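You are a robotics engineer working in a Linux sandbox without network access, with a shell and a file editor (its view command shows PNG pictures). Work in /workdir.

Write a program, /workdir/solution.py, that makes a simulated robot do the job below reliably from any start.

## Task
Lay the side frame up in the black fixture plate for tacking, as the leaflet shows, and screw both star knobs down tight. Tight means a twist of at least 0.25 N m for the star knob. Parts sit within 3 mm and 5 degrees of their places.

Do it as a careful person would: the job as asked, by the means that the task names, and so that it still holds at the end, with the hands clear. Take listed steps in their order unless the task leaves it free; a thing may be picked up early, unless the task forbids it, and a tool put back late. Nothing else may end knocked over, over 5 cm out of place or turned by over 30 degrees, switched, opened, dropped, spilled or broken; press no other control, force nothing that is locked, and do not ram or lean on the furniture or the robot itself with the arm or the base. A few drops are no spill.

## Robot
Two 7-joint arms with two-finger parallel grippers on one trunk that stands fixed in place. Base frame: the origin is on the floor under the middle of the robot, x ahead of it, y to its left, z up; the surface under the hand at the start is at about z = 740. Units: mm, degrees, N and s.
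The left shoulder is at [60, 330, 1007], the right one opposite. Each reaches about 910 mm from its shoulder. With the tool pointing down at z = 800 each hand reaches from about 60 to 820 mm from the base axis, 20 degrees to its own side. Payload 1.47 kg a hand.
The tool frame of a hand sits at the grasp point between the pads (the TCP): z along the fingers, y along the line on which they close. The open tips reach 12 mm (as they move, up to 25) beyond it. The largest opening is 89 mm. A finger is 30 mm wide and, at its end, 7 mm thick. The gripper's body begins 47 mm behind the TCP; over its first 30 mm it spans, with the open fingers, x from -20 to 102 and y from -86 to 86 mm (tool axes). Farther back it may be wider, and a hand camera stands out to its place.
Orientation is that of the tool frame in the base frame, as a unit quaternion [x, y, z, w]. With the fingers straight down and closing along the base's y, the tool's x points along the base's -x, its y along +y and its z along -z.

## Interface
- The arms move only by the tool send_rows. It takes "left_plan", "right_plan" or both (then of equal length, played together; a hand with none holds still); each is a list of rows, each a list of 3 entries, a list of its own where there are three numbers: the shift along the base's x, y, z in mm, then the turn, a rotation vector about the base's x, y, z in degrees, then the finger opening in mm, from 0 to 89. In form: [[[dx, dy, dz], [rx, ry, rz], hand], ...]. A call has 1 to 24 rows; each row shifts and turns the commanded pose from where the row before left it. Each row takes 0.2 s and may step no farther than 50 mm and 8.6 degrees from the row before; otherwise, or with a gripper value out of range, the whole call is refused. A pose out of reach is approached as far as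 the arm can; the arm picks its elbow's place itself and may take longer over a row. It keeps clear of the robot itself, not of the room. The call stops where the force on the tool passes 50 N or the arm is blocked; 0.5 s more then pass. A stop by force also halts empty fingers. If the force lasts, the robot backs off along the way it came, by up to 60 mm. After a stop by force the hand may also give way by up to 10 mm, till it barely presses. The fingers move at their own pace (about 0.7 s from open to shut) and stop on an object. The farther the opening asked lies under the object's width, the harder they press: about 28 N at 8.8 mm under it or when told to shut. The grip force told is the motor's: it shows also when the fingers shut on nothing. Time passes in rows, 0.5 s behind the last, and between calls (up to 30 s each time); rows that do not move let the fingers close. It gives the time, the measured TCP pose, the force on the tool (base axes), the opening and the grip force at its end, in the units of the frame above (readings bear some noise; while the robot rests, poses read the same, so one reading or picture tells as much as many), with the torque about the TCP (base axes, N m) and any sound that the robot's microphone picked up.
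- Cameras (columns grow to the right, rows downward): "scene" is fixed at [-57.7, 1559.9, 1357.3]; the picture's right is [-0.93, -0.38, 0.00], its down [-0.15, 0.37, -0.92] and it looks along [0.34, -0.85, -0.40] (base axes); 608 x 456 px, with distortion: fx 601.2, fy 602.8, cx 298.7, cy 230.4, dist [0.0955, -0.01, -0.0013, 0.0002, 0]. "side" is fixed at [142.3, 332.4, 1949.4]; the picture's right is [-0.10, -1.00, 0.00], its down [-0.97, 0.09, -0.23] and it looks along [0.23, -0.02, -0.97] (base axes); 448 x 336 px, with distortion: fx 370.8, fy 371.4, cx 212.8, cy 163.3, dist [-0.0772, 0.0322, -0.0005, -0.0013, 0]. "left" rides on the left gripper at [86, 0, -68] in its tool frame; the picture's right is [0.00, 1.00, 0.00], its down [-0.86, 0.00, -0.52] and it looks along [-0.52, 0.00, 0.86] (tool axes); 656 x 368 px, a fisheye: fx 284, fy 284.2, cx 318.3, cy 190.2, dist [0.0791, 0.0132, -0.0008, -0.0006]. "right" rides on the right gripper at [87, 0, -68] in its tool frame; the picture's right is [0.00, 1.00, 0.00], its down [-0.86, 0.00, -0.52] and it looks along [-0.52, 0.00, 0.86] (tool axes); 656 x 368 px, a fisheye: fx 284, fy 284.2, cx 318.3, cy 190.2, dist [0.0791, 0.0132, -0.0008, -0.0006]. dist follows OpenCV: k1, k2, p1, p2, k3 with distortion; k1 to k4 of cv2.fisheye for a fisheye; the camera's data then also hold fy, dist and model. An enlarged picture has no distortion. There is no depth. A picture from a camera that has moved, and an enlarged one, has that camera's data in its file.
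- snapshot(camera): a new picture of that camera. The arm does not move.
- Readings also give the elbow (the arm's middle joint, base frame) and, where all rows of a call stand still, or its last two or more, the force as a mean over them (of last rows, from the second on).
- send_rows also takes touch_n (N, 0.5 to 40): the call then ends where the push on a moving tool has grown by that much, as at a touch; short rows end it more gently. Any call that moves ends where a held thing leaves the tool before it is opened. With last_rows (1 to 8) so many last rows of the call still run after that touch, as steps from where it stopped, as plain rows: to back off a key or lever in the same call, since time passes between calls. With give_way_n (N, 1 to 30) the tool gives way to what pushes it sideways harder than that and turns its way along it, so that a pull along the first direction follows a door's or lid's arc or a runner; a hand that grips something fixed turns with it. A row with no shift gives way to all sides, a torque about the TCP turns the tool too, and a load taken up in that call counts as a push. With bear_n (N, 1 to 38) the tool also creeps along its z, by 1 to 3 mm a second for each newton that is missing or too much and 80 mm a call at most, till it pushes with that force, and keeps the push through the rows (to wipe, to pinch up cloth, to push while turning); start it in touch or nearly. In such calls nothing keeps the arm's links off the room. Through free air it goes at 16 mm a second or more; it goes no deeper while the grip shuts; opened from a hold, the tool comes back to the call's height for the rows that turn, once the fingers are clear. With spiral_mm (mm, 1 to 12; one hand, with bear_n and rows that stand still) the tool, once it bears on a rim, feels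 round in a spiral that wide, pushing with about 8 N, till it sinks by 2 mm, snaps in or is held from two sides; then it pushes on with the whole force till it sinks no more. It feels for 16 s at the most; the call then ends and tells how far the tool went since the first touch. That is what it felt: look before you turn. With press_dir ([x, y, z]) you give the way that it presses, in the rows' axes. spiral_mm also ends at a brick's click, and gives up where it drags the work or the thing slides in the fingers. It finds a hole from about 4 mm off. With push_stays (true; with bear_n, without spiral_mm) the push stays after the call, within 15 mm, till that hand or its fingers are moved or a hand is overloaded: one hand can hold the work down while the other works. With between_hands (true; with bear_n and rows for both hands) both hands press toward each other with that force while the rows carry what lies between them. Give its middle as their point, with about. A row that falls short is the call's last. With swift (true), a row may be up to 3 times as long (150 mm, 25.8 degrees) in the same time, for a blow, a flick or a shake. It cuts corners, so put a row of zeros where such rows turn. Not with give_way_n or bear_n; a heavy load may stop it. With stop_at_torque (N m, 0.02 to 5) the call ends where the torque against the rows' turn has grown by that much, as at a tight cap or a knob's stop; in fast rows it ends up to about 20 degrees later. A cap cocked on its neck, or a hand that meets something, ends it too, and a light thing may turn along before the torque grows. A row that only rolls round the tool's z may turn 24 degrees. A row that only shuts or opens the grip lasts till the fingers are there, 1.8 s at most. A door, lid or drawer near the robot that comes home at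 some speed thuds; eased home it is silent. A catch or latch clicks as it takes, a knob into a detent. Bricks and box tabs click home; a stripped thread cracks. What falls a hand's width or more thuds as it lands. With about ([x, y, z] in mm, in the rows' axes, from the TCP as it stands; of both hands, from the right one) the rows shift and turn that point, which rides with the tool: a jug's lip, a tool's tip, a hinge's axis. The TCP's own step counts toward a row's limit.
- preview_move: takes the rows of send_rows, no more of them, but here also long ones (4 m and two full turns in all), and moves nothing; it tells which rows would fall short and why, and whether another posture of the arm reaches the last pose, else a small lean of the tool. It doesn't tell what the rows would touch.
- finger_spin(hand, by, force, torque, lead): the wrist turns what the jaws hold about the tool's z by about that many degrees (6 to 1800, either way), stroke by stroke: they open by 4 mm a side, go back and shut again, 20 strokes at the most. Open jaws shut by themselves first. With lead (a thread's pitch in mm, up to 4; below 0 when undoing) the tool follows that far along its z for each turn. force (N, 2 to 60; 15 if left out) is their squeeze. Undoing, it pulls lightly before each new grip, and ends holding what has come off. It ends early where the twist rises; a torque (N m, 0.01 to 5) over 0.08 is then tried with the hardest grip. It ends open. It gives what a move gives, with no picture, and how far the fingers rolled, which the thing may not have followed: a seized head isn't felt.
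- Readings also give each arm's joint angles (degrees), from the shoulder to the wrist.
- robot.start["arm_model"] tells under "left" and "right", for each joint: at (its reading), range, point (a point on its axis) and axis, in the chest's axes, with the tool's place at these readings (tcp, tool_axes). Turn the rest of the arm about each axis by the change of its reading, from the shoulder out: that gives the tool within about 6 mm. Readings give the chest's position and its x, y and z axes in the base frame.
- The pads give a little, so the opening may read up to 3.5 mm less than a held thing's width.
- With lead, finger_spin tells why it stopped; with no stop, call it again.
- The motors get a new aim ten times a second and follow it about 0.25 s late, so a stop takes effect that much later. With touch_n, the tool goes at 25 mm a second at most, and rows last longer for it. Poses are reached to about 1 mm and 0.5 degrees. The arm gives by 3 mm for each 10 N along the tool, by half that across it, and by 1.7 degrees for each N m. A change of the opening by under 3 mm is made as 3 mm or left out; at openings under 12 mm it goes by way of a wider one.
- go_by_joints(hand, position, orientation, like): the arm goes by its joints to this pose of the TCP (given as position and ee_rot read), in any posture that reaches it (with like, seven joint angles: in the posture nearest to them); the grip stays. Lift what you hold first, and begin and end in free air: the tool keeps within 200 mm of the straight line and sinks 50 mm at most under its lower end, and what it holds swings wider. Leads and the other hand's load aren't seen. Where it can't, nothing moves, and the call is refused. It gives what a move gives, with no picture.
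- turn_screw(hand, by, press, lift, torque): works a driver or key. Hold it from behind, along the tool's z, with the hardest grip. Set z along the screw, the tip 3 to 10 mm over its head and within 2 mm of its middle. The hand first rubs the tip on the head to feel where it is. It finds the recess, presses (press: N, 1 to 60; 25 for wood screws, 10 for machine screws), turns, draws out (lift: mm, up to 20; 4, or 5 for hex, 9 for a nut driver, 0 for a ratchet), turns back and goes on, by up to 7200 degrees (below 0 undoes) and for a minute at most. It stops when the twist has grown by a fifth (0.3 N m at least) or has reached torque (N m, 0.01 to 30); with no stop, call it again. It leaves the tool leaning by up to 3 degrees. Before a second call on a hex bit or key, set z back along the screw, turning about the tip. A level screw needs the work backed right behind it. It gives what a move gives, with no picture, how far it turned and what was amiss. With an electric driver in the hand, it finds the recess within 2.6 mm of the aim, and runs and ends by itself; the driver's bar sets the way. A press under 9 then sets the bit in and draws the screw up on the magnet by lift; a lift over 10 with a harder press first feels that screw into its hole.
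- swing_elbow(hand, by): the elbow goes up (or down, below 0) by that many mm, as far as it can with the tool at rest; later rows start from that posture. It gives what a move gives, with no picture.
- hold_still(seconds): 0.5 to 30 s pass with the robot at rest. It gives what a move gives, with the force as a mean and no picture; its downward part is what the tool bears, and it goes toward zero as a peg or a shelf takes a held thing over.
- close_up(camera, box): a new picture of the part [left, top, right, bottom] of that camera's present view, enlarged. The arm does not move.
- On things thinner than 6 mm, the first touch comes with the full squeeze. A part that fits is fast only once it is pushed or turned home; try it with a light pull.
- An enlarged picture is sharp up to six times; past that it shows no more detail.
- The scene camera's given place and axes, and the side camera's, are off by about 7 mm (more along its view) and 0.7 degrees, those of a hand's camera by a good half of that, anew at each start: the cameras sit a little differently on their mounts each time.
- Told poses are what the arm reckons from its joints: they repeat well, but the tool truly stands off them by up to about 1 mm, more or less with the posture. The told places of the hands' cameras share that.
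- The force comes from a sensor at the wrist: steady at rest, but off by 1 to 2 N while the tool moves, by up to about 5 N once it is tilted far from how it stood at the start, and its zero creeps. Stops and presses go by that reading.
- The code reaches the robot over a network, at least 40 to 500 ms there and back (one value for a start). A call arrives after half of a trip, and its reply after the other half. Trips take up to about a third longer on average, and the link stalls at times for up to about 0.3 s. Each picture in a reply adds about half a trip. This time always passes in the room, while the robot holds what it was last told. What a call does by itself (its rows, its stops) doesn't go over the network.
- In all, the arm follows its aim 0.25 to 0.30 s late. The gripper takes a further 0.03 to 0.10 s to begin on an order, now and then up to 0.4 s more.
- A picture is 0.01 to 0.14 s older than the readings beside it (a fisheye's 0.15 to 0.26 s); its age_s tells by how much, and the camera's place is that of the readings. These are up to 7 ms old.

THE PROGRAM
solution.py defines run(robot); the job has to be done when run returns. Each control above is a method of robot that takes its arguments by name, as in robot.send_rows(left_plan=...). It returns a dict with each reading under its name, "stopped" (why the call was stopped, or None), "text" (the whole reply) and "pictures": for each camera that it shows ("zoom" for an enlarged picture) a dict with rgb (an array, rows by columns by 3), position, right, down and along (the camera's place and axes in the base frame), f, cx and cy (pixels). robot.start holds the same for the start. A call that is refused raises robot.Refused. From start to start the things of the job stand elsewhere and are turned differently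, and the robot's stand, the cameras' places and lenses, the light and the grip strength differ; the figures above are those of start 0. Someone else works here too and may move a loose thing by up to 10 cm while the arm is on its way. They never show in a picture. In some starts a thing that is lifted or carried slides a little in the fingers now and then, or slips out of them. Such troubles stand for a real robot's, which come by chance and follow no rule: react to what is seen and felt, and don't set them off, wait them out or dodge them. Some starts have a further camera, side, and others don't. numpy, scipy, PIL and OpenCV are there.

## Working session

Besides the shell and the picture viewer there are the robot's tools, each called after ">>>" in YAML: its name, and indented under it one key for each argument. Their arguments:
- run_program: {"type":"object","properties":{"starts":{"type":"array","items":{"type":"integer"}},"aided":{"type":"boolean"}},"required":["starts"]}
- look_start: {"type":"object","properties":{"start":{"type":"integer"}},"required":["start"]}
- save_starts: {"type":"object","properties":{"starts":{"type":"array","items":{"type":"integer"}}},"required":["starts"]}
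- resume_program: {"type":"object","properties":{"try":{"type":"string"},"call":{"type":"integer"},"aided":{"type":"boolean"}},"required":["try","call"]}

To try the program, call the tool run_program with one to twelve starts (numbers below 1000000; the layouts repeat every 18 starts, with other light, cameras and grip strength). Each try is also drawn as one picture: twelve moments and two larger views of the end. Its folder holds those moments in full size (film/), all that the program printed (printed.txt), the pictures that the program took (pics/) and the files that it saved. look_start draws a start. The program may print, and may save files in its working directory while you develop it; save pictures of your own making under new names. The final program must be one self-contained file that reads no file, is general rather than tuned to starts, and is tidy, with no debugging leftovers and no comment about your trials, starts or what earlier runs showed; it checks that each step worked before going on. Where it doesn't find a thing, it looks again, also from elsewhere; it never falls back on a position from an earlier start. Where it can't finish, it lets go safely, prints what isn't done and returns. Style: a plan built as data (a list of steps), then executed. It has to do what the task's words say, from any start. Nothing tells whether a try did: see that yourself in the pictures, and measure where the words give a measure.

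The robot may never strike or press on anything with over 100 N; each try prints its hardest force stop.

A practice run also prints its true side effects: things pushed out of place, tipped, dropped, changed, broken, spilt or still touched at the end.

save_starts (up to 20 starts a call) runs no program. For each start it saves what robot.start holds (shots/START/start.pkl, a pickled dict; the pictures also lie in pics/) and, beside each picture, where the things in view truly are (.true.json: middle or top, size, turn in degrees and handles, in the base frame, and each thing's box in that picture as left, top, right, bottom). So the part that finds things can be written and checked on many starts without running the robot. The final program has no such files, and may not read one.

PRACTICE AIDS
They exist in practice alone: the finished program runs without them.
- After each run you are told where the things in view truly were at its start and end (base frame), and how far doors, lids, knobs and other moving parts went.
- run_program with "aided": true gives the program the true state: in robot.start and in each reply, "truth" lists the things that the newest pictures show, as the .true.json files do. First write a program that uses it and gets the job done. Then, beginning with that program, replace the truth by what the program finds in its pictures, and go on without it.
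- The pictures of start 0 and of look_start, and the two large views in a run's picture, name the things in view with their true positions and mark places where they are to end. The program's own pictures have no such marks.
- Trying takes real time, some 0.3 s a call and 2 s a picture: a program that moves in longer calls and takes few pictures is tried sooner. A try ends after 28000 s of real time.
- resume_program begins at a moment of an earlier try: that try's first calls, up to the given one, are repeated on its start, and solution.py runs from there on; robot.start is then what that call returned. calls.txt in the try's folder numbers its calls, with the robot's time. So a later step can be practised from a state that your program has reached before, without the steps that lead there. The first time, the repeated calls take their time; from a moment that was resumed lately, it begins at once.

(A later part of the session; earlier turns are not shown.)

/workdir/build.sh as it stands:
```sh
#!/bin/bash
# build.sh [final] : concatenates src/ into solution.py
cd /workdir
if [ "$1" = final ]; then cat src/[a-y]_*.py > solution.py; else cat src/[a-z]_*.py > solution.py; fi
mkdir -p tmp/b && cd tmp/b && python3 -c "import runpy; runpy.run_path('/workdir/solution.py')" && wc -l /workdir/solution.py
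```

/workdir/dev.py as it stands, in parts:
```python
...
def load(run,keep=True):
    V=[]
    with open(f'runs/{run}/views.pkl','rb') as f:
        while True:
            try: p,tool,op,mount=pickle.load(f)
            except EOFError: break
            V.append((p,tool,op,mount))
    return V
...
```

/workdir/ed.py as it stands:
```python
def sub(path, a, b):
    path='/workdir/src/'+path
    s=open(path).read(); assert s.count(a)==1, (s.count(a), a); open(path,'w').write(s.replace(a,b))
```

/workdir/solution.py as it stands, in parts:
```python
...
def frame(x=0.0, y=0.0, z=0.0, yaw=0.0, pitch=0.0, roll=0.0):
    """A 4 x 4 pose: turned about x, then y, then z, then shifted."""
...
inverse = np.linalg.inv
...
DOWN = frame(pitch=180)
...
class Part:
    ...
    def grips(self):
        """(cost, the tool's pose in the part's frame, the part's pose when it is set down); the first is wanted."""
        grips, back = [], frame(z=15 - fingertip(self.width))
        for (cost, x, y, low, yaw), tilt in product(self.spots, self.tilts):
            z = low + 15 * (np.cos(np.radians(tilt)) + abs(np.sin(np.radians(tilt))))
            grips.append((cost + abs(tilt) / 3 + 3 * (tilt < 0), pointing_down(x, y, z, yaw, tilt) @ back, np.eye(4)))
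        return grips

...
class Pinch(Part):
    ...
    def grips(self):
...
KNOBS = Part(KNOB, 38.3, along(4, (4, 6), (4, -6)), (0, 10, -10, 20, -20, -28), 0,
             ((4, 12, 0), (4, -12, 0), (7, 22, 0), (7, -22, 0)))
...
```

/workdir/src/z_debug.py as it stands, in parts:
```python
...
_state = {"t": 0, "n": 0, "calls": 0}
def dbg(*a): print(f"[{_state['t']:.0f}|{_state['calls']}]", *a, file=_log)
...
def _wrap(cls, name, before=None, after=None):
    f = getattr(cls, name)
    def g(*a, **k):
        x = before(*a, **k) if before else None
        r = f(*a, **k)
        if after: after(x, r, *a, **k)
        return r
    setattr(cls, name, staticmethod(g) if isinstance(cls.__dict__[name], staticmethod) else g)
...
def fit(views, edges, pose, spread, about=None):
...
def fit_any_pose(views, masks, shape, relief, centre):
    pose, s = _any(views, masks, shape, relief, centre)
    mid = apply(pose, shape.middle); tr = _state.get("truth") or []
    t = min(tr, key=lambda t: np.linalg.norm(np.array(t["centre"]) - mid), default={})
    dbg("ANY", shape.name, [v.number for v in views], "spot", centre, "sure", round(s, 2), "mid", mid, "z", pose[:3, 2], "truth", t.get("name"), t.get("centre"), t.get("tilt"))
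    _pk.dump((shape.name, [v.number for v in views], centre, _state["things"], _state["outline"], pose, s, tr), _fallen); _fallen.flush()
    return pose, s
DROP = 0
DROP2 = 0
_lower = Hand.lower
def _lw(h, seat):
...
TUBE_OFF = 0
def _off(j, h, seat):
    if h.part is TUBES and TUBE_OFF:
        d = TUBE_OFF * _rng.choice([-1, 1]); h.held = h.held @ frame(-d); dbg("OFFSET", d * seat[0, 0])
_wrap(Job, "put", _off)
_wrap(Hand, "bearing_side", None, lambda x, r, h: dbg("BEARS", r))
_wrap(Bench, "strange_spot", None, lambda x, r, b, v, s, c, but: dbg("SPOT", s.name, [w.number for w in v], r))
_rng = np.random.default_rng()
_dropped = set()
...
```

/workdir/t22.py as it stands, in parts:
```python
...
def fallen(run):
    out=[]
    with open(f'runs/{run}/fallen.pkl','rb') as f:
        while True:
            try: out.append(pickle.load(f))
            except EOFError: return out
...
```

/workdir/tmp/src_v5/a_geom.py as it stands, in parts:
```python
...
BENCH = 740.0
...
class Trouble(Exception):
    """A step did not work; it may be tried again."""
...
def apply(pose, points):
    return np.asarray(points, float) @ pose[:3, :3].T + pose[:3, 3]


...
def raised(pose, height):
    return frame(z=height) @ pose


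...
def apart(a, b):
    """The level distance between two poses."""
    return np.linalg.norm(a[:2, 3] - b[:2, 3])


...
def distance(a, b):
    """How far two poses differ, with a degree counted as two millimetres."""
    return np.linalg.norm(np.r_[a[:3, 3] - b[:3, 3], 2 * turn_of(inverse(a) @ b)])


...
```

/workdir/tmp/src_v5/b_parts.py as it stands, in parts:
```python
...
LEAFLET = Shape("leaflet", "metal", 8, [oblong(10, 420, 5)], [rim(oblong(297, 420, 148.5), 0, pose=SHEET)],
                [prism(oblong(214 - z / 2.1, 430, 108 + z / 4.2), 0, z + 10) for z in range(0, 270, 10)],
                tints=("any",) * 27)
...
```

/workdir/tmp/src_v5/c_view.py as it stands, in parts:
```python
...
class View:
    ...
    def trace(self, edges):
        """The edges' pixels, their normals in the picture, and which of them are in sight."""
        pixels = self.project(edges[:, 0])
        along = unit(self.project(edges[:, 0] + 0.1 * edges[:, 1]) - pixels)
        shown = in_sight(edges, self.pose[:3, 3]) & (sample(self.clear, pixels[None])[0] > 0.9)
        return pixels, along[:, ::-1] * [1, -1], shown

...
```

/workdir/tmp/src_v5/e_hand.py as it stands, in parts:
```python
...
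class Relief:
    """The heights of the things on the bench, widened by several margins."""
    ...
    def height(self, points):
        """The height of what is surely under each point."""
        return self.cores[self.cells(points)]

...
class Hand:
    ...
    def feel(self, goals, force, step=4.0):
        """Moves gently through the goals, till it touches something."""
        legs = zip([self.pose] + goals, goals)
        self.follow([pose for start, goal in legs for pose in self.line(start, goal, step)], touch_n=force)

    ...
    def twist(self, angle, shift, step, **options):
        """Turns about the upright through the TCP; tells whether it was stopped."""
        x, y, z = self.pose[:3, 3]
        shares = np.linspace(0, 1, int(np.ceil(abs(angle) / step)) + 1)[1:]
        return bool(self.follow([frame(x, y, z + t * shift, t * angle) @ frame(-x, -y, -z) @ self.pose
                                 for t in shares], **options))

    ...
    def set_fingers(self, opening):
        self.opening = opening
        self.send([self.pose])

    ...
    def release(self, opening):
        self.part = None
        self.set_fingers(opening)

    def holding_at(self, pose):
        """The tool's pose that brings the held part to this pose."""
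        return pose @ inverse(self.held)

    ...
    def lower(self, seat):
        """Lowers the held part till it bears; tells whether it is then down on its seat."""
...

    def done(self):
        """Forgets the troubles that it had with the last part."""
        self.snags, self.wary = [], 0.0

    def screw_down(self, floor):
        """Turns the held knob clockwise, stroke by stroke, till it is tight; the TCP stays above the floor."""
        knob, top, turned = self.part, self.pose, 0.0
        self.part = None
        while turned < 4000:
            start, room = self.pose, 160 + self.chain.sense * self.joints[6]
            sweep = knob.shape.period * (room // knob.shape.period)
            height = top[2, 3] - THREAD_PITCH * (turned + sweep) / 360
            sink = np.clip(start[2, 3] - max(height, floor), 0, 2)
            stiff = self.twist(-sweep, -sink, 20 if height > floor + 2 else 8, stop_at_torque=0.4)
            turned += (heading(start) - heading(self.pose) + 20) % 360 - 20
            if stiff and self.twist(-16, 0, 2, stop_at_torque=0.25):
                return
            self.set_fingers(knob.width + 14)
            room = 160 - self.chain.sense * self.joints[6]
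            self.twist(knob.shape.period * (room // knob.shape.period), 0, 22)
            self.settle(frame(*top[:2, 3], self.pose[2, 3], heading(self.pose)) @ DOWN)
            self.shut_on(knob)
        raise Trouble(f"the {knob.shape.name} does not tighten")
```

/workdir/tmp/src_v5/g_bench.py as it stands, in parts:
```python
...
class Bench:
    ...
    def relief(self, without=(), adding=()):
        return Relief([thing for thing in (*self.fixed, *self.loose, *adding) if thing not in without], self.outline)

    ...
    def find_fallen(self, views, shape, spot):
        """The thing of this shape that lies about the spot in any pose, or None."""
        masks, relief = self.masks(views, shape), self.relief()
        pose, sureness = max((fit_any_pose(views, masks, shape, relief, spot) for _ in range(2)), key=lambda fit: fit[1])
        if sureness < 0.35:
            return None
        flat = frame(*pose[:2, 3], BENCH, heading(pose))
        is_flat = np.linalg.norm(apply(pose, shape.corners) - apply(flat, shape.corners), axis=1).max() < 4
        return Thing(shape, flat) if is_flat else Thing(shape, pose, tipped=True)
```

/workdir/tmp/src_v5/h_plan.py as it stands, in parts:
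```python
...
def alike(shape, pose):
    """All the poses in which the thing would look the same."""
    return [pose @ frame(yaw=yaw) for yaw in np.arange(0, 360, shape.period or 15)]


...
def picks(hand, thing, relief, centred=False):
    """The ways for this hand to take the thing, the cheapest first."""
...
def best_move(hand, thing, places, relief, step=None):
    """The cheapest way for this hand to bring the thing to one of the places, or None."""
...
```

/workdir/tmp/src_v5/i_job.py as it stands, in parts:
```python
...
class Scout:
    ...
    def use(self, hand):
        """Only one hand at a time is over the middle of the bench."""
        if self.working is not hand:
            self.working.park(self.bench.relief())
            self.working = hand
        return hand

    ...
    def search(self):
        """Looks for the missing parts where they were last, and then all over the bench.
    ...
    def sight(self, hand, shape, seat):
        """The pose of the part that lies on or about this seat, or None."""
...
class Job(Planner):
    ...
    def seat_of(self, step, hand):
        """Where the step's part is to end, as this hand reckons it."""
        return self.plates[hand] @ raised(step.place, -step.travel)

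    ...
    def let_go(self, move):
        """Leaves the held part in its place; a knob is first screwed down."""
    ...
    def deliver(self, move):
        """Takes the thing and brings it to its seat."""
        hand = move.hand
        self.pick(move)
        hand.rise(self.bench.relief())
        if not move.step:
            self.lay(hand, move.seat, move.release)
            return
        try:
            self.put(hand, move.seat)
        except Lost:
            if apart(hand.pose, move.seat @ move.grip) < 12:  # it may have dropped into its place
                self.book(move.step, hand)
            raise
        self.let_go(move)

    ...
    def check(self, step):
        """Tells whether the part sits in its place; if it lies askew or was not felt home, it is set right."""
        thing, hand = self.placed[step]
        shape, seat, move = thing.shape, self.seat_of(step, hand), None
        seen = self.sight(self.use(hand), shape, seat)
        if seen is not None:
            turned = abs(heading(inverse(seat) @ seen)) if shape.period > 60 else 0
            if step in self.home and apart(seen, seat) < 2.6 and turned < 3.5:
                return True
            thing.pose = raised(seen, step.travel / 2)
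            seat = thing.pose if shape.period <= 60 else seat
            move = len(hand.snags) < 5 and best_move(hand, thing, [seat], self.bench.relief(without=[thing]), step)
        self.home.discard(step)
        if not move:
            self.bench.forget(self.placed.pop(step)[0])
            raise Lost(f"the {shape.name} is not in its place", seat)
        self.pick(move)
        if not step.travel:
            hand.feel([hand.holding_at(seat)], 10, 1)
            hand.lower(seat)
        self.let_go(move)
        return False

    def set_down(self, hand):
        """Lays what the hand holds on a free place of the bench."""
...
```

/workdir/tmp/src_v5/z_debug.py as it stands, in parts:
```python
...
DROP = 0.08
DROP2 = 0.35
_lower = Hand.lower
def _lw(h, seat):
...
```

View /workdir/runs/024_start41/film.png

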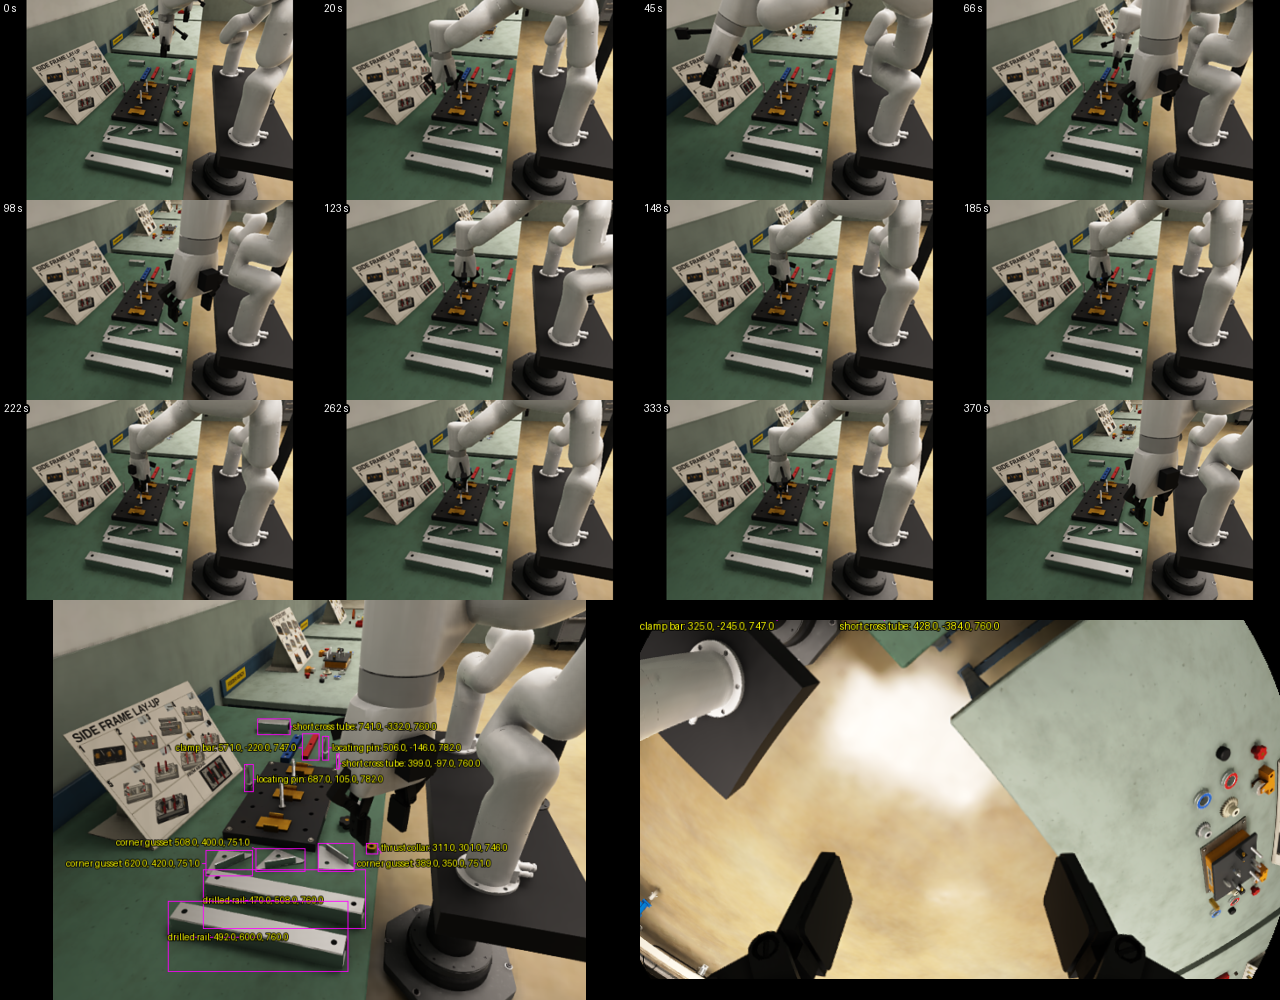

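```bash
cd /workdir && cat src/f_tipped.py; sed -n 108,161p src/b_parts.py; cat runs/02[0-3]_*/trace.txt | grep "FIT sight" | sed 's/.*FIT sight //; s/view.*sup \[/ /; s/\]//' | awk '{k=$1; v[k]=v[k] " " $2} END{for(k in v) print k, v[k]}' | python3 -c "
import sys, numpy as np
for l in sys.stdin:
    k,*v=l.split(); v=np.sort(np.array(v,float)); print(k,len(v),'low',v[:14],'median',np.median(v))"
```

```text
# ---------------------------------------------------------------- parts that have fallen

def strangeness(view, things, outline, colour):
    """How much each pixel looks like an unknown thing of this colour; NaN where that cannot be told."""
    unsure, other, bench = range(3)
    expected = np.full(view.clear.shape, unsure, np.uint8)
    view.paint(expected, np.c_[outline, np.full(len(outline), BENCH)], bench)
    solids = [pair for thing in things for pair in zip(thing.solids, thing.shape.tints)]
    for solid, tint in sorted(solids, key=lambda pair: pair[0][:, 2].max()):
        view.paint(expected, solid, unsure)
        if tint not in (colour, "any"):
            view.paint(expected, solid[solid[:, 2] > solid[:, 2].max() - 3], other)
    expected = cv2.erode(expected, np.ones((7, 7), np.uint8))
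    off_green = (1 - view.colours["green"]) * (1 if colour == "dark" else 0.7 * view.colours["lit"])
    mask = np.maximum(view.colours[colour], off_green * (expected == bench))
    return np.where((expected != unsure) & (view.clear > 0), mask, np.nan).astype(np.float32)


def blurred(mask, size):
    known = ~np.isnan(mask)
    total, weight = (cv2.GaussianBlur(image, (0, 0), size) for image in (np.nan_to_num(mask), np.float32(known)))
    return np.where(known, total / np.maximum(weight, 0.5), np.nan)


def look_up(view, image, points):
    column, row = np.moveaxis(np.clip(view.project(points) + 0.5, 0, len(image) - 1).astype(int), -1, 0)
    return image[row, column]


def strange_points(views, masks, relief, centre, reach):
    """Points just above the known things round the centre, and how strange all the views find them."""
    steps = np.arange(-reach, reach, 4.0)
    points = np.array(np.meshgrid(centre[0] + steps, centre[1] + steps, np.arange(5, 50, 10.0))).reshape(3, -1).T
    points[:, 2] += relief.height(points)
    values = np.array([look_up(view, blurred(mask, 3), points) for view, mask in zip(views, masks)])
    return points, np.nansum(values, axis=0) / np.maximum(np.sum(values >= 0, axis=0), 0.7 * len(views))


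def outline_match(views, masks, shape, poses, depth):
    """For each pose, how much of its lines the pictures bear out at this depth, and how long they are."""
    points, stretches, fronts, backs = np.moveaxis(shape.lines, 1, 0)
    borne, length = np.zeros((2, len(poses)))
    for view, mask in zip(views, masks):
        p, e, rays = shape.drawing(apply_each(inverse(poses), view.pose[None, :3, 3])[:, 0])
        across = np.cross(stretches[e], rays)
        outward = depth * unit(across) * np.sign(np.sum(across * (fronts + backs)[e], axis=1, keepdims=True))
        sides = apply_each(poses[p], np.stack([points[e] - outward, points[e] + outward], axis=1))
        image = np.dstack([blurred(mask, 0.6 * depth * view.scale(poses[0])), view.tone, view.clear])
        values = look_up(view, image, sides)
        step, weight = values[:, 0] - values[:, 1], np.linalg.norm(across, axis=1) * values[:, :, 4].min(axis=1)
        contrast = 1 - 30 / (30 + np.linalg.norm(step[:, 1:4], axis=1))
        parting = np.where(shape.owners[e] < 0, 0.6 * contrast, np.nan_to_num(step[:, 0]))
        borne += np.bincount(p, (parting + contrast) / 2 * weight, len(poses))
        length += np.bincount(p, weight, len(poses))
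    return borne, length


def fit_any_pose(views, masks, shape, relief, centre):
    """The pose in which a thing of this shape best explains the masks, and how sure that is (0 to 1).

    Random poses through the strange points are bred on, with ever smaller changes. A pose
    counts for less if the thing would sag to some side before it met a support.
    """
    random, middle = np.random.default_rng(), frame(*shape.middle)
    body = random.permutation(shape.points)[:150]
    arms = np.linalg.norm(np.cross(np.eye(3)[:, None], body - shape.middle), axis=2).max(axis=1)

    def judged(poses, depth):
        points = apply_each(poses, body)
        gaps = points[..., 2] - relief.height(points) + 1
        lifts = np.maximum(-gaps.min(axis=1), 0)
        sides = (points - apply_each(poses, shape.middle[None]))[..., :2] @ disc(1, count=8).T > -4
        sag = np.where(sides, gaps[..., None], 100).min(axis=1).max(axis=1) + lifts
        poses[:, 2, 3] += lifts
        borne, length = outline_match(views, masks, shape, poses, depth)
        return borne * (1 - 0.3 * ramp(sag, 2 + depth, 15 + 4 * depth)) - length * 0.3 / max(depth / 2, 1)

    seeds, strange = strange_points(views, masks, relief, centre, arms.max() + 40)
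    weights = strange.astype(float) ** 6 + 1e-12
    poses = np.tile(np.eye(4), (20000, 1, 1))
    poses[:, :3, :3] = Rotation.from_quat(random.normal(size=(len(poses), 4))).as_matrix()
    heights = np.ptp(apply_each(poses, shape.corners)[..., 2], axis=1)
    poses = poses[np.argsort(heights - random.exponential(25, len(poses)))[:4000]]
    poses[:, :3, 3] = (random.choice(seeds, len(poses), p=weights / weights.sum())
                       - apply_each(poses, random.choice(body, (len(poses), 1)))[:, 0])
    poses = poses[np.argsort(-judged(poses, 5))[:24]]
    for depth in np.geomspace(6, 0.9, 30):
        changes = random.normal(size=(len(poses) * 40, 6)) * depth * np.r_[1.5, 1.5, 1.5, np.degrees(2 / arms)]
        changes *= random.random(changes.shape) < 0.5
        changes[::40] = 0
        brood = np.repeat(poses, 40, axis=0) @ middle @ nudge(changes) @ inverse(middle)
        scores = judged(brood, depth).reshape(-1, 40)
        best = np.argsort(-scores.max(axis=1))[:max(6, len(poses) - 1)]
        poses = brood[40 * best + scores.argmax(axis=1)[best]]
    borne, length = outline_match(views, masks, shape, poses[:1], 1.5)
    poses = [poses[0] @ middle @ frame(roll=roll) @ inverse(middle) for roll in shape.rolls]
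    return max(poses, key=lambda pose: pose[2, 2]), borne[0] / max(length[0], 1)
            outer[others] = entry.max(axis=1) > leaving.min(axis=1)
        return eye[outer], number[outer], rays[outer]


@dataclass(eq=False)
class Thing:
    shape: Shape
    pose: np.ndarray
    tipped: bool = False     # it does not stand flat on the bench or the plate
    set_aside: bool = False

    @property
    def solids(self):
        return [apply(self.pose, solid) for solid in self.shape.solids]


SEATS = (140, 0, -140)
STUDS = (62, -62)
CORNERS = ((1, 1), (1, -1), (-1, 1), (-1, -1))
PLATE = Shape(
    "fixture plate", "yellow", 33, [oblong(80, 44, 0, y) for y in SEATS],
    [rim(oblong(230, 380), 25, -1)] + [rim(oblong(80, 41, 0, y), 33) for y in SEATS]
    + [rim(disc(6.25, x, y, 12), 25) for x in (80, -80) for y in range(-140, 141, 70)],
    [prism(oblong(230, 380), 0, 25)] + [prism(oblong(80, 41, 0, y), 25, 33) for y in SEATS]
    + [prism(oblong(36, 54, 0, y), 25, 45) for y in SEATS]
    + [drum(7, 25, 32, 102 * x, 177 * y) for x, y in CORNERS]
    + [drum(radius, 25, top, 0, y) for y in STUDS for radius, top in ((10, 34), (5, 109))],
    tints=("dark",) + ("yellow",) * 6 + ("metal",) * 8)
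RACK = Shape("pin rack", "blue", 20, [oblong(190, 30)], [rim(oblong(190, 30), 20)],
             [prism(oblong(190, 30), 0, 23)])
SHEET = frame(pitch=-61)
LEAFLET = Shape("leaflet", "metal", 8, [oblong(10, 420, 5)], [rim(oblong(297, 420, 148.5), 0, pose=SHEET)],
                [prism(oblong(214 - z / 2.1, 430, 108 + z / 4.2), 0, z + 10) for z in range(0, 270, 10)],
                tints=("any",) * 27)
COLUMN = Shape("arm's column", "metal", 0, [], [rim(disc(52), 0)], [drum(52, 0, 360)])

PIN = Shape("pin", "metal", 26, [disc(11)], [rim(disc(10.75), 26), rim(disc(2.5, count=12), 84)],
            [drum(6, 0, 18), drum(11, 18, 26), drum(5, 26, 84)], 0)
RAIL = Shape("rail", "metal", 40, [oblong(318, 36)],
             [rim(oblong(317.4, 36), 40), rim(disc(5.36, 140), 40), rim(disc(5.36, -140), 40)],
             [square_tube(320)], rolls=(0, 180))
TUBE = Shape("cross tube", "metal", 40, [oblong(117, 36)], [rim(oblong(116.4, 36), 40)],
             [square_tube(119)], rolls=(0, 90, 180, 270))
BLANK = np.array([[-20, -20], [60, -20], [60, -12], [-12, 60], [-20, 60]]) @ frame(yaw=-45)[:2, :2].T
GUSSET = Shape("gusset", "metal", 3, [BLANK, disc(5.4)],
               [rim(BLANK, 3), rim(disc(5.4), 3), rim(oblong(4, 70, 31.9), 22)],
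               [prism(BLANK, 0, 3), prism(oblong(4, 70, 31.9), 0, 22)], 360)
BAR = Shape("clamp bar", "red", 14, [oblong(190, 22), disc(5.5)],
            [rim(oblong(190, 22), 14), rim(disc(5.5), 14)], [prism(oblong(190, 22), 0, 14)], rolls=(0, 180))
COLLAR = Shape("collar", "yellow", 12, [disc(12.2)],
               [rim(disc(12.1), 12), rim(disc(5.9), 12)], [drum(12.5, 0, 12)], 0, (0, 180))
STAR = disc(1, count=48) * (19.2 + 1.8 * np.cos(np.arange(48) * np.pi / 4))[:, None]
KNOB = Shape("star knob", "yellow", 24, [disc(5)], [rim(disc(5), 24), rim(STAR, 23, -1), rim(STAR, 11, 1)],
             [drum(11, 0, 11), prism(STAR[::2], 11, 23.5), drum(6, 23.5, 24)], 60, tints=("dark", "dark", "yellow"))
GUSSET 117 low [0.24 0.28 0.3  0.47 0.48 0.48 0.5  0.51 0.52 0.53 0.54 0.54 0.54 0.55] median 0.67
PIN 78 low [0.06 0.14 0.17 0.19 0.22 0.25 0.53 0.56 0.58 0.61 0.61 0.61 0.64 0.64] median 0.67
TUBE 48 low [0.49 0.49 0.53 0.56 0.61 0.65 0.68 0.68 0.69 0.69 0.71 0.71 0.71 0.72] median 0.78
KNOB 31 low [0.28 0.31 0.32 0.36 0.42 0.46 0.47 0.49 0.5  0.5  0.51 0.51 0.51 0.53] median 0.53
COLLAR 31 low [0.54 0.56 0.65 0.65 0.69 0.73 0.73 0.73 0.75 0.75 0.75 0.75 0.77 0.77] median 0.81
BAR 34 low [0.16 0.22 0.26 0.3  0.36 0.37 0.59 0.63 0.65 0.66 0.67 0.69 0.7  0.71] median 0.725
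RAIL 33 low [0.48 0.55 0.6  0.63 0.63 0.65 0.67 0.67 0.68 0.68 0.69 0.7  0.73 0.74] median 0.74
```

```bash
cd /workdir && cat t29.py; python - <<'EOF'
import pickle
f=open('runs/023_start45/fallen.pkl','rb'); k=0
while True:
    try: r=pickle.load(f)
    except EOFError: break
    print(k, r[0], r[1], round(r[6],2), r[5][:3,3].round()); k+=1
    if k>14: break
EOF
```

```text
exec(open('/workdir/dev.py').read())
ims=[]
for run in sys.argv[1:]:
    b=pickle.load(open(f'runs/{run}/bench.pkl','rb')); d=dict(b['fixed']); old=d['leaflet']
    V=load(run)[:16]; vs=[mk(x,b['mounts'][0 if k<9 else 1]) for k,x in enumerate(V)]
    pose=Scout.find_leaflet(None,vs,frame(170)@d['fixture plate']); print(run,xyy(inverse(old)@pose))
    v=max(vs,key=lambda v:v.trace(moved(pose,LEAFLET.edges))[2].sum()); im=draw(v,[(LEAFLET,pose)],1)
    im=cv2.resize(im,(330,330),interpolation=cv2.INTER_AREA); cv2.putText(im,run,(5,15),0,.5,(0,255,255)); ims.append(im)
while len(ims)%4: ims.append(np.zeros_like(ims[0]))
cv2.imwrite('tmp/a.png',np.vstack([np.hstack(ims[i:i+4]) for i in range(0,len(ims),4)]))
0 pin [28, 29, 30, 31] 0.36 [424. 291. 764.]
1 pin [28, 29, 30, 31] 0.36 [424. 290. 764.]
2 star knob [102, 103, 104, 105] 0.34 [745.  57. 794.]
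3 star knob [102, 103, 104, 105] 0.34 [745.  52. 794.]
4 star knob [106, 107, 108, 109] 0.35 [750.  52. 804.]
5 star knob [106, 107, 108, 109] 0.36 [742.  54. 784.]
6 star knob [113, 114, 115, 116] 0.33 [743.  54. 783.]
7 star knob [113, 114, 115, 116] 0.34 [746.  53. 794.]
8 star knob [117, 118, 119, 120] 0.34 [712.  40. 779.]
9 star knob [117, 118, 119, 120] 0.34 [743.  55. 786.]
10 star knob [214, 215, 216, 217] 0.34 [745.  51. 793.]
11 star knob [214, 215, 216, 217] 0.34 [742.  51. 784.]
12 star knob [248, 249, 250, 251] 0.34 [743.  53. 786.]
13 star knob [248, 249, 250, 251] 0.34 [742.  52. 784.]
14 star knob [330, 331, 332, 333] 0.36 [746.  40. 793.]
```

```bash
cd /workdir && ./build.sh && cat t24.py | head -30; python t24.py 023_start45:5
```

```text
1969 /workdir/solution.py
# offline: refit recorded fallen things, draw overlays.  t24.py RUN:k ...
__n2=__name__; __name__='x'
exec(open('/workdir/t22.py').read())
def sil(shape,p,v): return shape.lines[shape.drawing(apply(inverse(p),v.pose[None,:3,3]))[1]]
def case(run,k,refit=True):
    name,nums,centre,things,outline,pose,s,tr=fallen(run)[k]
    V=load(run); views=[mk(V[n]) for n in nums]; shape=SH[name]; things=[Thing(SH[n],p) for n,p in things]
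    masks=[strangeness(v,things,outline,shape.tints[0]) for v in views]
    t=time.time()
    if refit: pose,s=fit_any_pose(views,masks,shape,Relief(things,outline),centre)
    mid=apply(pose,shape.middle); t_=min(tr,key=lambda t:np.linalg.norm(np.array(t["centre"])-mid),default={})
    print(run,k,name,round(time.time()-t),'s sure',round(s,2),mid,pose[:3,2],'|',t_.get('name'),t_.get('centre'),t_.get('tilt'))
    a=[draw(v,[(sil(shape,pose,v),pose)],min(3,220/(2*shape.radius*v.scale(pose)) if shape is not PIN else 1.2),260) for v in views]
    while len(a)<4: a.append(np.zeros_like(a[0]))
    return np.hstack(a[:4])
if __n2=='__main__':
    cv2.imwrite('tmp/a.png',np.vstack([case(a.split(':')[0],int(a.split(':')[1]),not a.endswith(':')) for a in sys.argv[1:]]))
023_start45 5 star knob 6 s sure 0.35 [735.65  56.89 798.52] [-0.82 -0.17  0.55] | locating pin [585.0, 11.0, 789.0] 0
```

View /workdir/tmp/a.png

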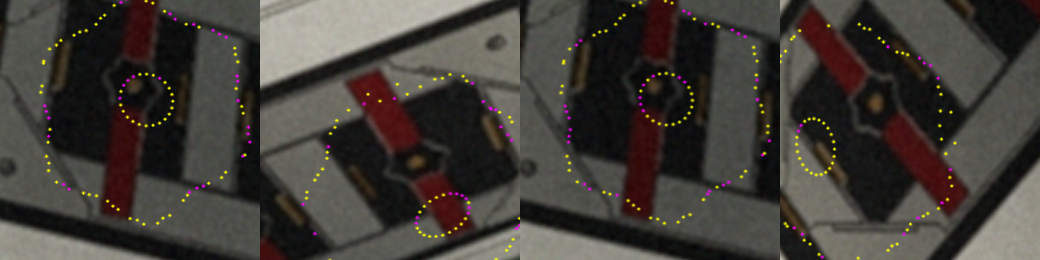

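```bash
cd /workdir && python - <<'EOF'
import pickle, glob, numpy as np, collections
mid={'pin':42,'star knob':12}
res=collections.defaultdict(list)
for p in sorted(glob.glob('runs/0[12]*/trace.txt')):
    import re
    for l in open(p):
        m=re.search(r'ANY (.*?) \[.*sure (\S+) mid \[(.*?)\].*truth (.*?) \[(.*?)\]',l)
        if not m: continue
        a=np.array(m[3].split(),float); b=np.array(m[5].split(','),float)
        ok=np.linalg.norm(a[:2]-b[:2])<16 and m[1].split()[-1] in m[4]
        res[(m[1],ok)].append(float(m[2]))
for k,v in sorted(res.items()):
    v=np.sort(v); print(k,len(v), v[:12] if k[1] else v[::-1][:14])
EOF
```

```text
('clamp bar', True) 6 [0.59 0.6  0.61 0.63 0.64 0.64]
('collar', np.False_) 15 [0.71 0.42 0.42 0.4  0.4  0.4  0.39 0.39 0.39 0.37 0.36 0.36 0.35 0.35]
('cross tube', True) 6 [0.38 0.39 0.45 0.53 0.55 0.6 ]
('gusset', np.False_) 28 [0.63 0.62 0.52 0.5  0.45 0.44 0.44 0.38 0.35 0.33 0.33 0.33 0.31 0.3 ]
('pin', np.False_) 62 [0.38 0.37 0.37 0.36 0.33 0.33 0.32 0.31 0.3  0.3  0.3  0.29 0.28 0.28]
('pin', True) 49 [0.29 0.34 0.34 0.34 0.35 0.35 0.35 0.36 0.36 0.36 0.38 0.42]
('rail', np.False_) 1 [0.49]
('rail', True) 13 [0.47 0.47 0.48 0.48 0.49 0.49 0.49 0.49 0.49 0.49 0.49 0.5 ]
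('star knob', np.False_) 58 [0.56 0.52 0.5  0.43 0.42 0.38 0.38 0.37 0.37 0.37 0.37 0.37 0.37 0.37]
```

```bash
cd /workdir && cat > tmp/e1.py <<'EOF'
import sys; sys.path.insert(0,'/workdir')
from ed import sub
sub('src/g_bench.py','''        pose, sureness = max((fit_any_pose(views, masks, shape, relief, spot) for _ in range(2)), key=lambda fit: fit[1])
        if sureness < 0.35:
            return None
''','''        results = [fit_any_pose(views, masks, shape, relief, spot) for _ in range(2)]
        pose, sureness = max(results, key=lambda result: result[1])
        leaflet = Relief([thing for thing in self.fixed if thing.shape is LEAFLET], self.outline)
        is_printed = leaflet.height(apply(pose, shape.middle)) > BENCH
        if sureness < 0.35 or is_printed:
            return None
''')
sub('src/e_hand.py','''        knob, top, turned = self.part, self.pose, 0.0
        self.part = None
''','''        knob, top, turned = self.part, self.pose, 0.0
''')
sub('src/e_hand.py','''            if stiff and self.twist(-16, 0, 2, stop_at_torque=0.25):
                return
            self.set_fingers(knob.width + 14)
''','''            if self.part and not self.is_fast():
                raise Trouble(f"the {knob.shape.name} has not caught its thread")
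            if stiff and self.twist(-16, 0, 2, stop_at_torque=0.25):
                return
            self.release(knob.width + 14)
''')
sub('src/e_hand.py','''    def done(self):
''','''    def is_fast(self):
        """Tells by a light pull whether the held part is fast."""
        start = self.pose
        self.feel([raised(start, 7)], 4, 1.5)
        return self.pose[2, 3] < start[2, 3] + 1.5

    def done(self):
''')
sub('src/i_job.py','''        except Lost:
            if apart(hand.pose, move.seat @ move.grip) < 12:  # it may have dropped into its place
''','''        except Trouble:
            if apart(hand.pose, move.seat @ move.grip) < 12:  # this part or a lost one may have dropped into the place
''')
sub('src/i_job.py','''        shape, seat, move = thing.shape, self.seat_of(step, hand), None
        seen = self.sight(self.use(hand), shape, seat)
''','''        if step.travel and step in self.home:  # the twist has told already
            return True
        shape, seat, move = thing.shape, self.seat_of(step, hand), None
        seen = self.sight(self.use(hand), shape, seat)
''')
sub('src/i_job.py','''            seat = thing.pose if shape.period <= 60 else seat
            move = len(hand.snags) < 5 and best_move(hand, thing, [seat], self.bench.relief(without=[thing]), step)
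''','''            moves = picks(hand, thing, self.bench.relief(without=[thing]), centred=bool(step.travel))
            move = len(hand.snags) < 5 and next(moves, None)
''')
sub('src/i_job.py','''        if not step.travel:
            hand.feel([hand.holding_at(seat)], 10, 1)
            hand.lower(seat)
        self.let_go(move)
''','''        if not step.travel:
            seats = alike(shape, seat if shape.period else seen)
            seat = min(seats, key=lambda pose: distance(pose, hand.pose @ hand.held))
            hand.feel([hand.holding_at(seat)], 10, 1)
            hand.lower(seat)
        self.let_go(replace(move, step=step, release=move.opening))
''')
EOF
python tmp/e1.py && ./build.sh && cat src/a_geom.py && sed -n 1,107p src/b_parts.py
```

```text
Traceback (most recent call last):
  File "/workdir/tmp/e1.py", line 3, in <module>
    sub('src/g_bench.py','''        pose, sureness = max((fit_any_pose(views, masks, shape, relief, spot) for _ in range(2)), key=lambda fit: fit[1])
    ~~~^^^^^^^^^^^^^^^^^^^^^^^^^^^^^^^^^^^^^^^^^^^^^^^^^^^^^^^^^^^^^^^^^^^^^^^^^^^^^^^^^^^^^^^^^^^^^^^^^^^^^^^^^^^^^^^^^^^^^^^^^^^^^^^^^^^^^^^^^^^^^^
  File "/workdir/ed.py", line 3, in sub
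    s=open(path).read(); assert s.count(a)==1, (s.count(a), a); open(path,'w').write(s.replace(a,b))
      ~~~~^^^^^^
FileNotFoundError: [Errno 2] No such file or directory: '/workdir/src/src/g_bench.py'
```

```bash
cd /workdir && sed -i "s#'src/#'#" tmp/e1.py && python tmp/e1.py && ./build.sh && cat src/a_geom.py && sed -n 1,107p src/b_parts.py
```

```text
1983 /workdir/solution.py
"""Lays the side frame up in the fixture plate and screws both star knobs down.

The hand cameras survey the bench and are calibrated on the plate. Each part is
then looked at closely, gripped, measured in the fingers over its place, felt
home and checked. The left hand places everything; what it cannot take straight
from above is first set down within its reach. Units: mm, degrees, N.
"""
from contextlib import suppress
from dataclasses import dataclass, replace
from functools import cached_property, lru_cache
from itertools import islice, product, takewhile

import cv2
import numpy as np
from scipy import ndimage
from scipy.optimize import least_squares
from scipy.spatial import ConvexHull
from scipy.spatial.transform import Rotation

BENCH = 740.0
THREAD_PITCH = 1.5


class Trouble(Exception):
    """A step did not work; it may be tried again."""


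class Lost(Trouble):
    """A part is not where it was thought to be, but probably near that pose."""

    def __init__(self, message, where):
        super().__init__(message)
        self.where = where[:3, 3]


# ---------------------------------------------------------------- geometry

def frame(x=0.0, y=0.0, z=0.0, yaw=0.0, pitch=0.0, roll=0.0):
    """A 4 x 4 pose: turned about x, then y, then z, then shifted."""
    pose = np.eye(4)
    if yaw or pitch or roll:
        pose[:3, :3] = Rotation.from_euler("ZYX", [yaw, pitch, roll], degrees=True).as_matrix()
    pose[:3, 3] = x, y, z
    return pose


def nudge(six):
    """The pose given by a shift and a rotation vector, or a pose for each of many."""
    pose = np.tile(np.eye(4), (*six.shape[:-1], 1, 1))
    pose[..., :3, :3] = Rotation.from_rotvec(six[..., 3:], degrees=True).as_matrix()
    pose[..., :3, 3] = six[..., :3]
    return pose


def unit(vectors):
    return vectors / np.maximum(np.linalg.norm(vectors, axis=-1, keepdims=True), 1e-9)


def turn_of(matrix):
    return Rotation.from_matrix(matrix[:3, :3]).as_rotvec(degrees=True)


def apply(pose, points):
    return np.asarray(points, float) @ pose[:3, :3].T + pose[:3, 3]


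def apply_each(poses, points):
    return points @ np.swapaxes(poses[:, :3, :3], 1, 2) + poses[:, None, :3, 3]


def raised(pose, height):
    return frame(z=height) @ pose


def between(start, goal, share):
    step = inverse(start) @ goal
    return start @ nudge(share * np.r_[step[:3, 3], turn_of(step)])


def heading(pose):
    """The turn about the vertical, read from the pose's y axis."""
    return np.degrees(np.arctan2(-pose[0, 1], pose[1, 1]))


def lean(pose):
    """The angle between the pose's z axis and the vertical, up or down."""
    return np.degrees(np.arccos(min(1.0, abs(pose[2, 2]))))


def wrap(angle, period=360.0):
    return (angle + period / 2) % period - period / 2


def apart(a, b):
    """The level distance between two poses."""
    return np.linalg.norm(a[:2, 3] - b[:2, 3])


def within(outline, point):
    """How far the point lies inside the outline."""
    return cv2.pointPolygonTest(outline.astype(np.float32), (float(point[0]), float(point[1])), True)


def distance(a, b):
    """How far two poses differ, with a degree counted as two millimetres."""
    return np.linalg.norm(np.r_[a[:3, 3] - b[:3, 3], 2 * turn_of(inverse(a) @ b)])


inverse = np.linalg.inv
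UP = np.array([0, 0, 1.0])
DOWN = frame(pitch=180)


def pointing_down(x, y, z, yaw, tilt=0.0):
    """A tool pose; a positive tilt lifts the camera and turns its view downward."""
    return frame(x, y, z, yaw) @ DOWN @ frame(pitch=tilt)


# ---------------------------------------------------------------- parts

def oblong(length, width, x=0.0, y=0.0):
    return np.array([[-1, -1], [1, -1], [1, 1], [-1, 1]]) * [length / 2, width / 2] + [x, y]


def disc(radius, x=0.0, y=0.0, count=24):
    """A polygon whose sides touch the circle."""
    angle = np.arange(count) * 2 * np.pi / count
    return radius / np.cos(np.pi / count) * np.c_[np.cos(angle), np.sin(angle)] + [x, y]


def prism(outline, bottom, top):
    return np.array([[x, y, z] for z in (bottom, top) for x, y in outline])


def drum(radius, bottom, top, x=0.0, y=0.0):
    return prism(disc(0.985 * radius, x, y, 12), bottom, top)


def square_tube(length):
    """A 40 mm tube along x, with rounded corners."""
    section = np.array([[20, 17.6], [17.6, 20]])
    section = np.vstack([section @ frame(yaw=yaw)[:2, :2].T for yaw in range(0, 360, 90)])
    return apply(frame(z=20, pitch=90), prism(section, -length / 2, length / 2))


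def edge(a, b, front, back, spacing):
    """Points from a to b, each with its stretch of the edge and two directions.

    A point shows where the camera lies towards just one of these directions.
    """
    count = int(np.clip(np.linalg.norm(b - a) / spacing, 1, 24))
    return [[a + (b - a) * (k + 0.5) / count, (b - a) / count, front, back] for k in range(count)]


def rim(outline, z, side=0, pose=np.eye(4)):
    """The edges of a level outline.

    They show from above (side 0), or only where the wall under them faces the
    camera (1) or is turned away from it (-1).
    """
    corners, rows = np.c_[outline, np.full(len(outline), z)], []
    for a, b in zip(corners, np.roll(corners, -1, axis=0)):
        rows += edge(a, b, side * np.cross(b - a, UP) if side else UP, np.zeros(3), 3)
    return moved(pose, np.array(rows))


def contours(solid):
    """The edges of a prism; they show where they are a part of its silhouette."""
    low, high = np.split(solid, 2)
    axis, rows = unit(high[0] - low[0]), []
    walls = unit(np.cross(np.roll(low, -1, axis=0) - low, axis))
    for k, wall in enumerate(walls):
        rows += edge(low[k - 1], low[k], walls[k - 1], -axis, 7) + edge(high[k - 1], high[k], walls[k - 1], axis, 7)
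        rows += edge(low[k], high[k], walls[k - 1], wall, 7)
    return np.array(rows)


def moved(pose, edges):
    edges = edges @ pose[:3, :3].T
    edges[:, 0] += pose[:3, 3]
    return edges


def in_sight(edges, eyes):
    """Which of the edges show from this eye, or from each of several."""
    front, back = (eyes @ edges[:, k].T > np.sum(edges[:, k] * edges[:, 0], axis=1) for k in (2, 3))
    return front ^ back


@dataclass(eq=False)
class Shape:
    """How a thing looks and what room it takes; its origin lies on what it stands on."""
    name: str
    colour: str
    level: float             # height of the faces that show this colour from above
    faces: list              # their outlines; one that lies inside another is a hole
    edges: list
    solids: list
    period: float = 180.0    # the turn after which it looks the same; 0 if it is round
    rolls: tuple = (0,)      # the same for turns about its x axis
    tints: tuple = ()        # the colours of the solids, where these are other ones

    def __post_init__(self):
        self.edges = np.vstack(self.edges)
        parts = [self.edges] + [contours(solid) for solid in self.solids]
        self.lines = np.vstack(parts)
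        self.owners = np.repeat(np.arange(len(parts)) - 1, [len(part) for part in parts])
        self.points = self.lines[self.owners >= 0, 0]
        self.corners = np.vstack(self.solids)
        self.middle = (self.corners.min(axis=0) + self.corners.max(axis=0)) / 2
        self.radius = np.linalg.norm(self.corners[:, :2], axis=1).max()
        self.tints = self.tints or (self.colour,) * len(self.solids)
        self.walls = [np.unique(ConvexHull(solid).equations.round(4), axis=0) for solid in self.solids]

    def drawing(self, eyes):
        """The edges and the silhouette as seen from the eyes: for each line its eye, its number and its ray."""
        eye, number = np.nonzero(in_sight(self.lines, eyes))
        points, owners = self.lines[number, 0], self.owners[number]
        rays, outer = unit(eyes[eye] - points), np.full(len(eye), True)
        for solid, walls in enumerate(self.walls):
            others = outer & (owners >= 0) & (owners != solid)
            slopes = rays[others] @ walls[:, :3].T + 1e-9
            reach = -(points[others] @ walls[:, :3].T + walls[:, 3]) / slopes
            entry, leaving = np.where(slopes < 0, reach, -np.inf), np.where(slopes > 0, reach, np.inf)
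```

```bash
cd /workdir && cat > tmp/e1.py <<'EOF'
import sys; sys.path.insert(0,'/workdir')
from ed import sub
sub('e_hand.py','self.feel([raised(start, 7)], 4, 1.5)','self.feel([raised(start, 10)], 4, 1.5)')
sub('z_debug.py','''def _off(j, h, seat):
''','''KNOB_OFF = 4.5
def _off(j, h, seat):
    key = ("off", _state.get("step"))
    if h.part is KNOBS and KNOB_OFF and key not in _dropped:
        _dropped.add(key); h.held = h.held @ frame(yaw=_rng.uniform(0, 360)) @ frame(KNOB_OFF); h.held[:3, :3] = DOWN[:3, :3]; dbg("OFFSET knob", h.held[:3, 3])
''')
sub('z_debug.py','DROP2 = 0\n','DROP2 = 0.35\n')
sub('z_debug.py','''_wrap(Hand, "bearing_side"''','''_wrap(Hand, "is_fast", lambda h: h.pose[2, 3], lambda x, r, h: dbg("FAST", r, round(h.pose[2, 3] - x, 1)))
_wrap(Hand, "bearing_side"''')
EOF
python tmp/e1.py && ./build.sh && grep -n "^DROP\|^TUBE_OFF\|^KNOB_OFF" solution.py && python - <<'EOF'
exec(open('/workdir/dev.py').read())
g=KNOBS.grips[0][1]; print(inverse(g).round(1))
EOF
```

```text
1988 /workdir/solution.py
1939:DROP = 0
1940:DROP2 = 0.35
1952:TUBE_OFF = 0
1953:KNOB_OFF = 4.5
[[-1.  -0.  -0.   0. ]
 [ 0.   1.   0.   0. ]
 [ 0.  -0.  -1.  28.1]
 [ 0.   0.   0.   1. ]]
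```

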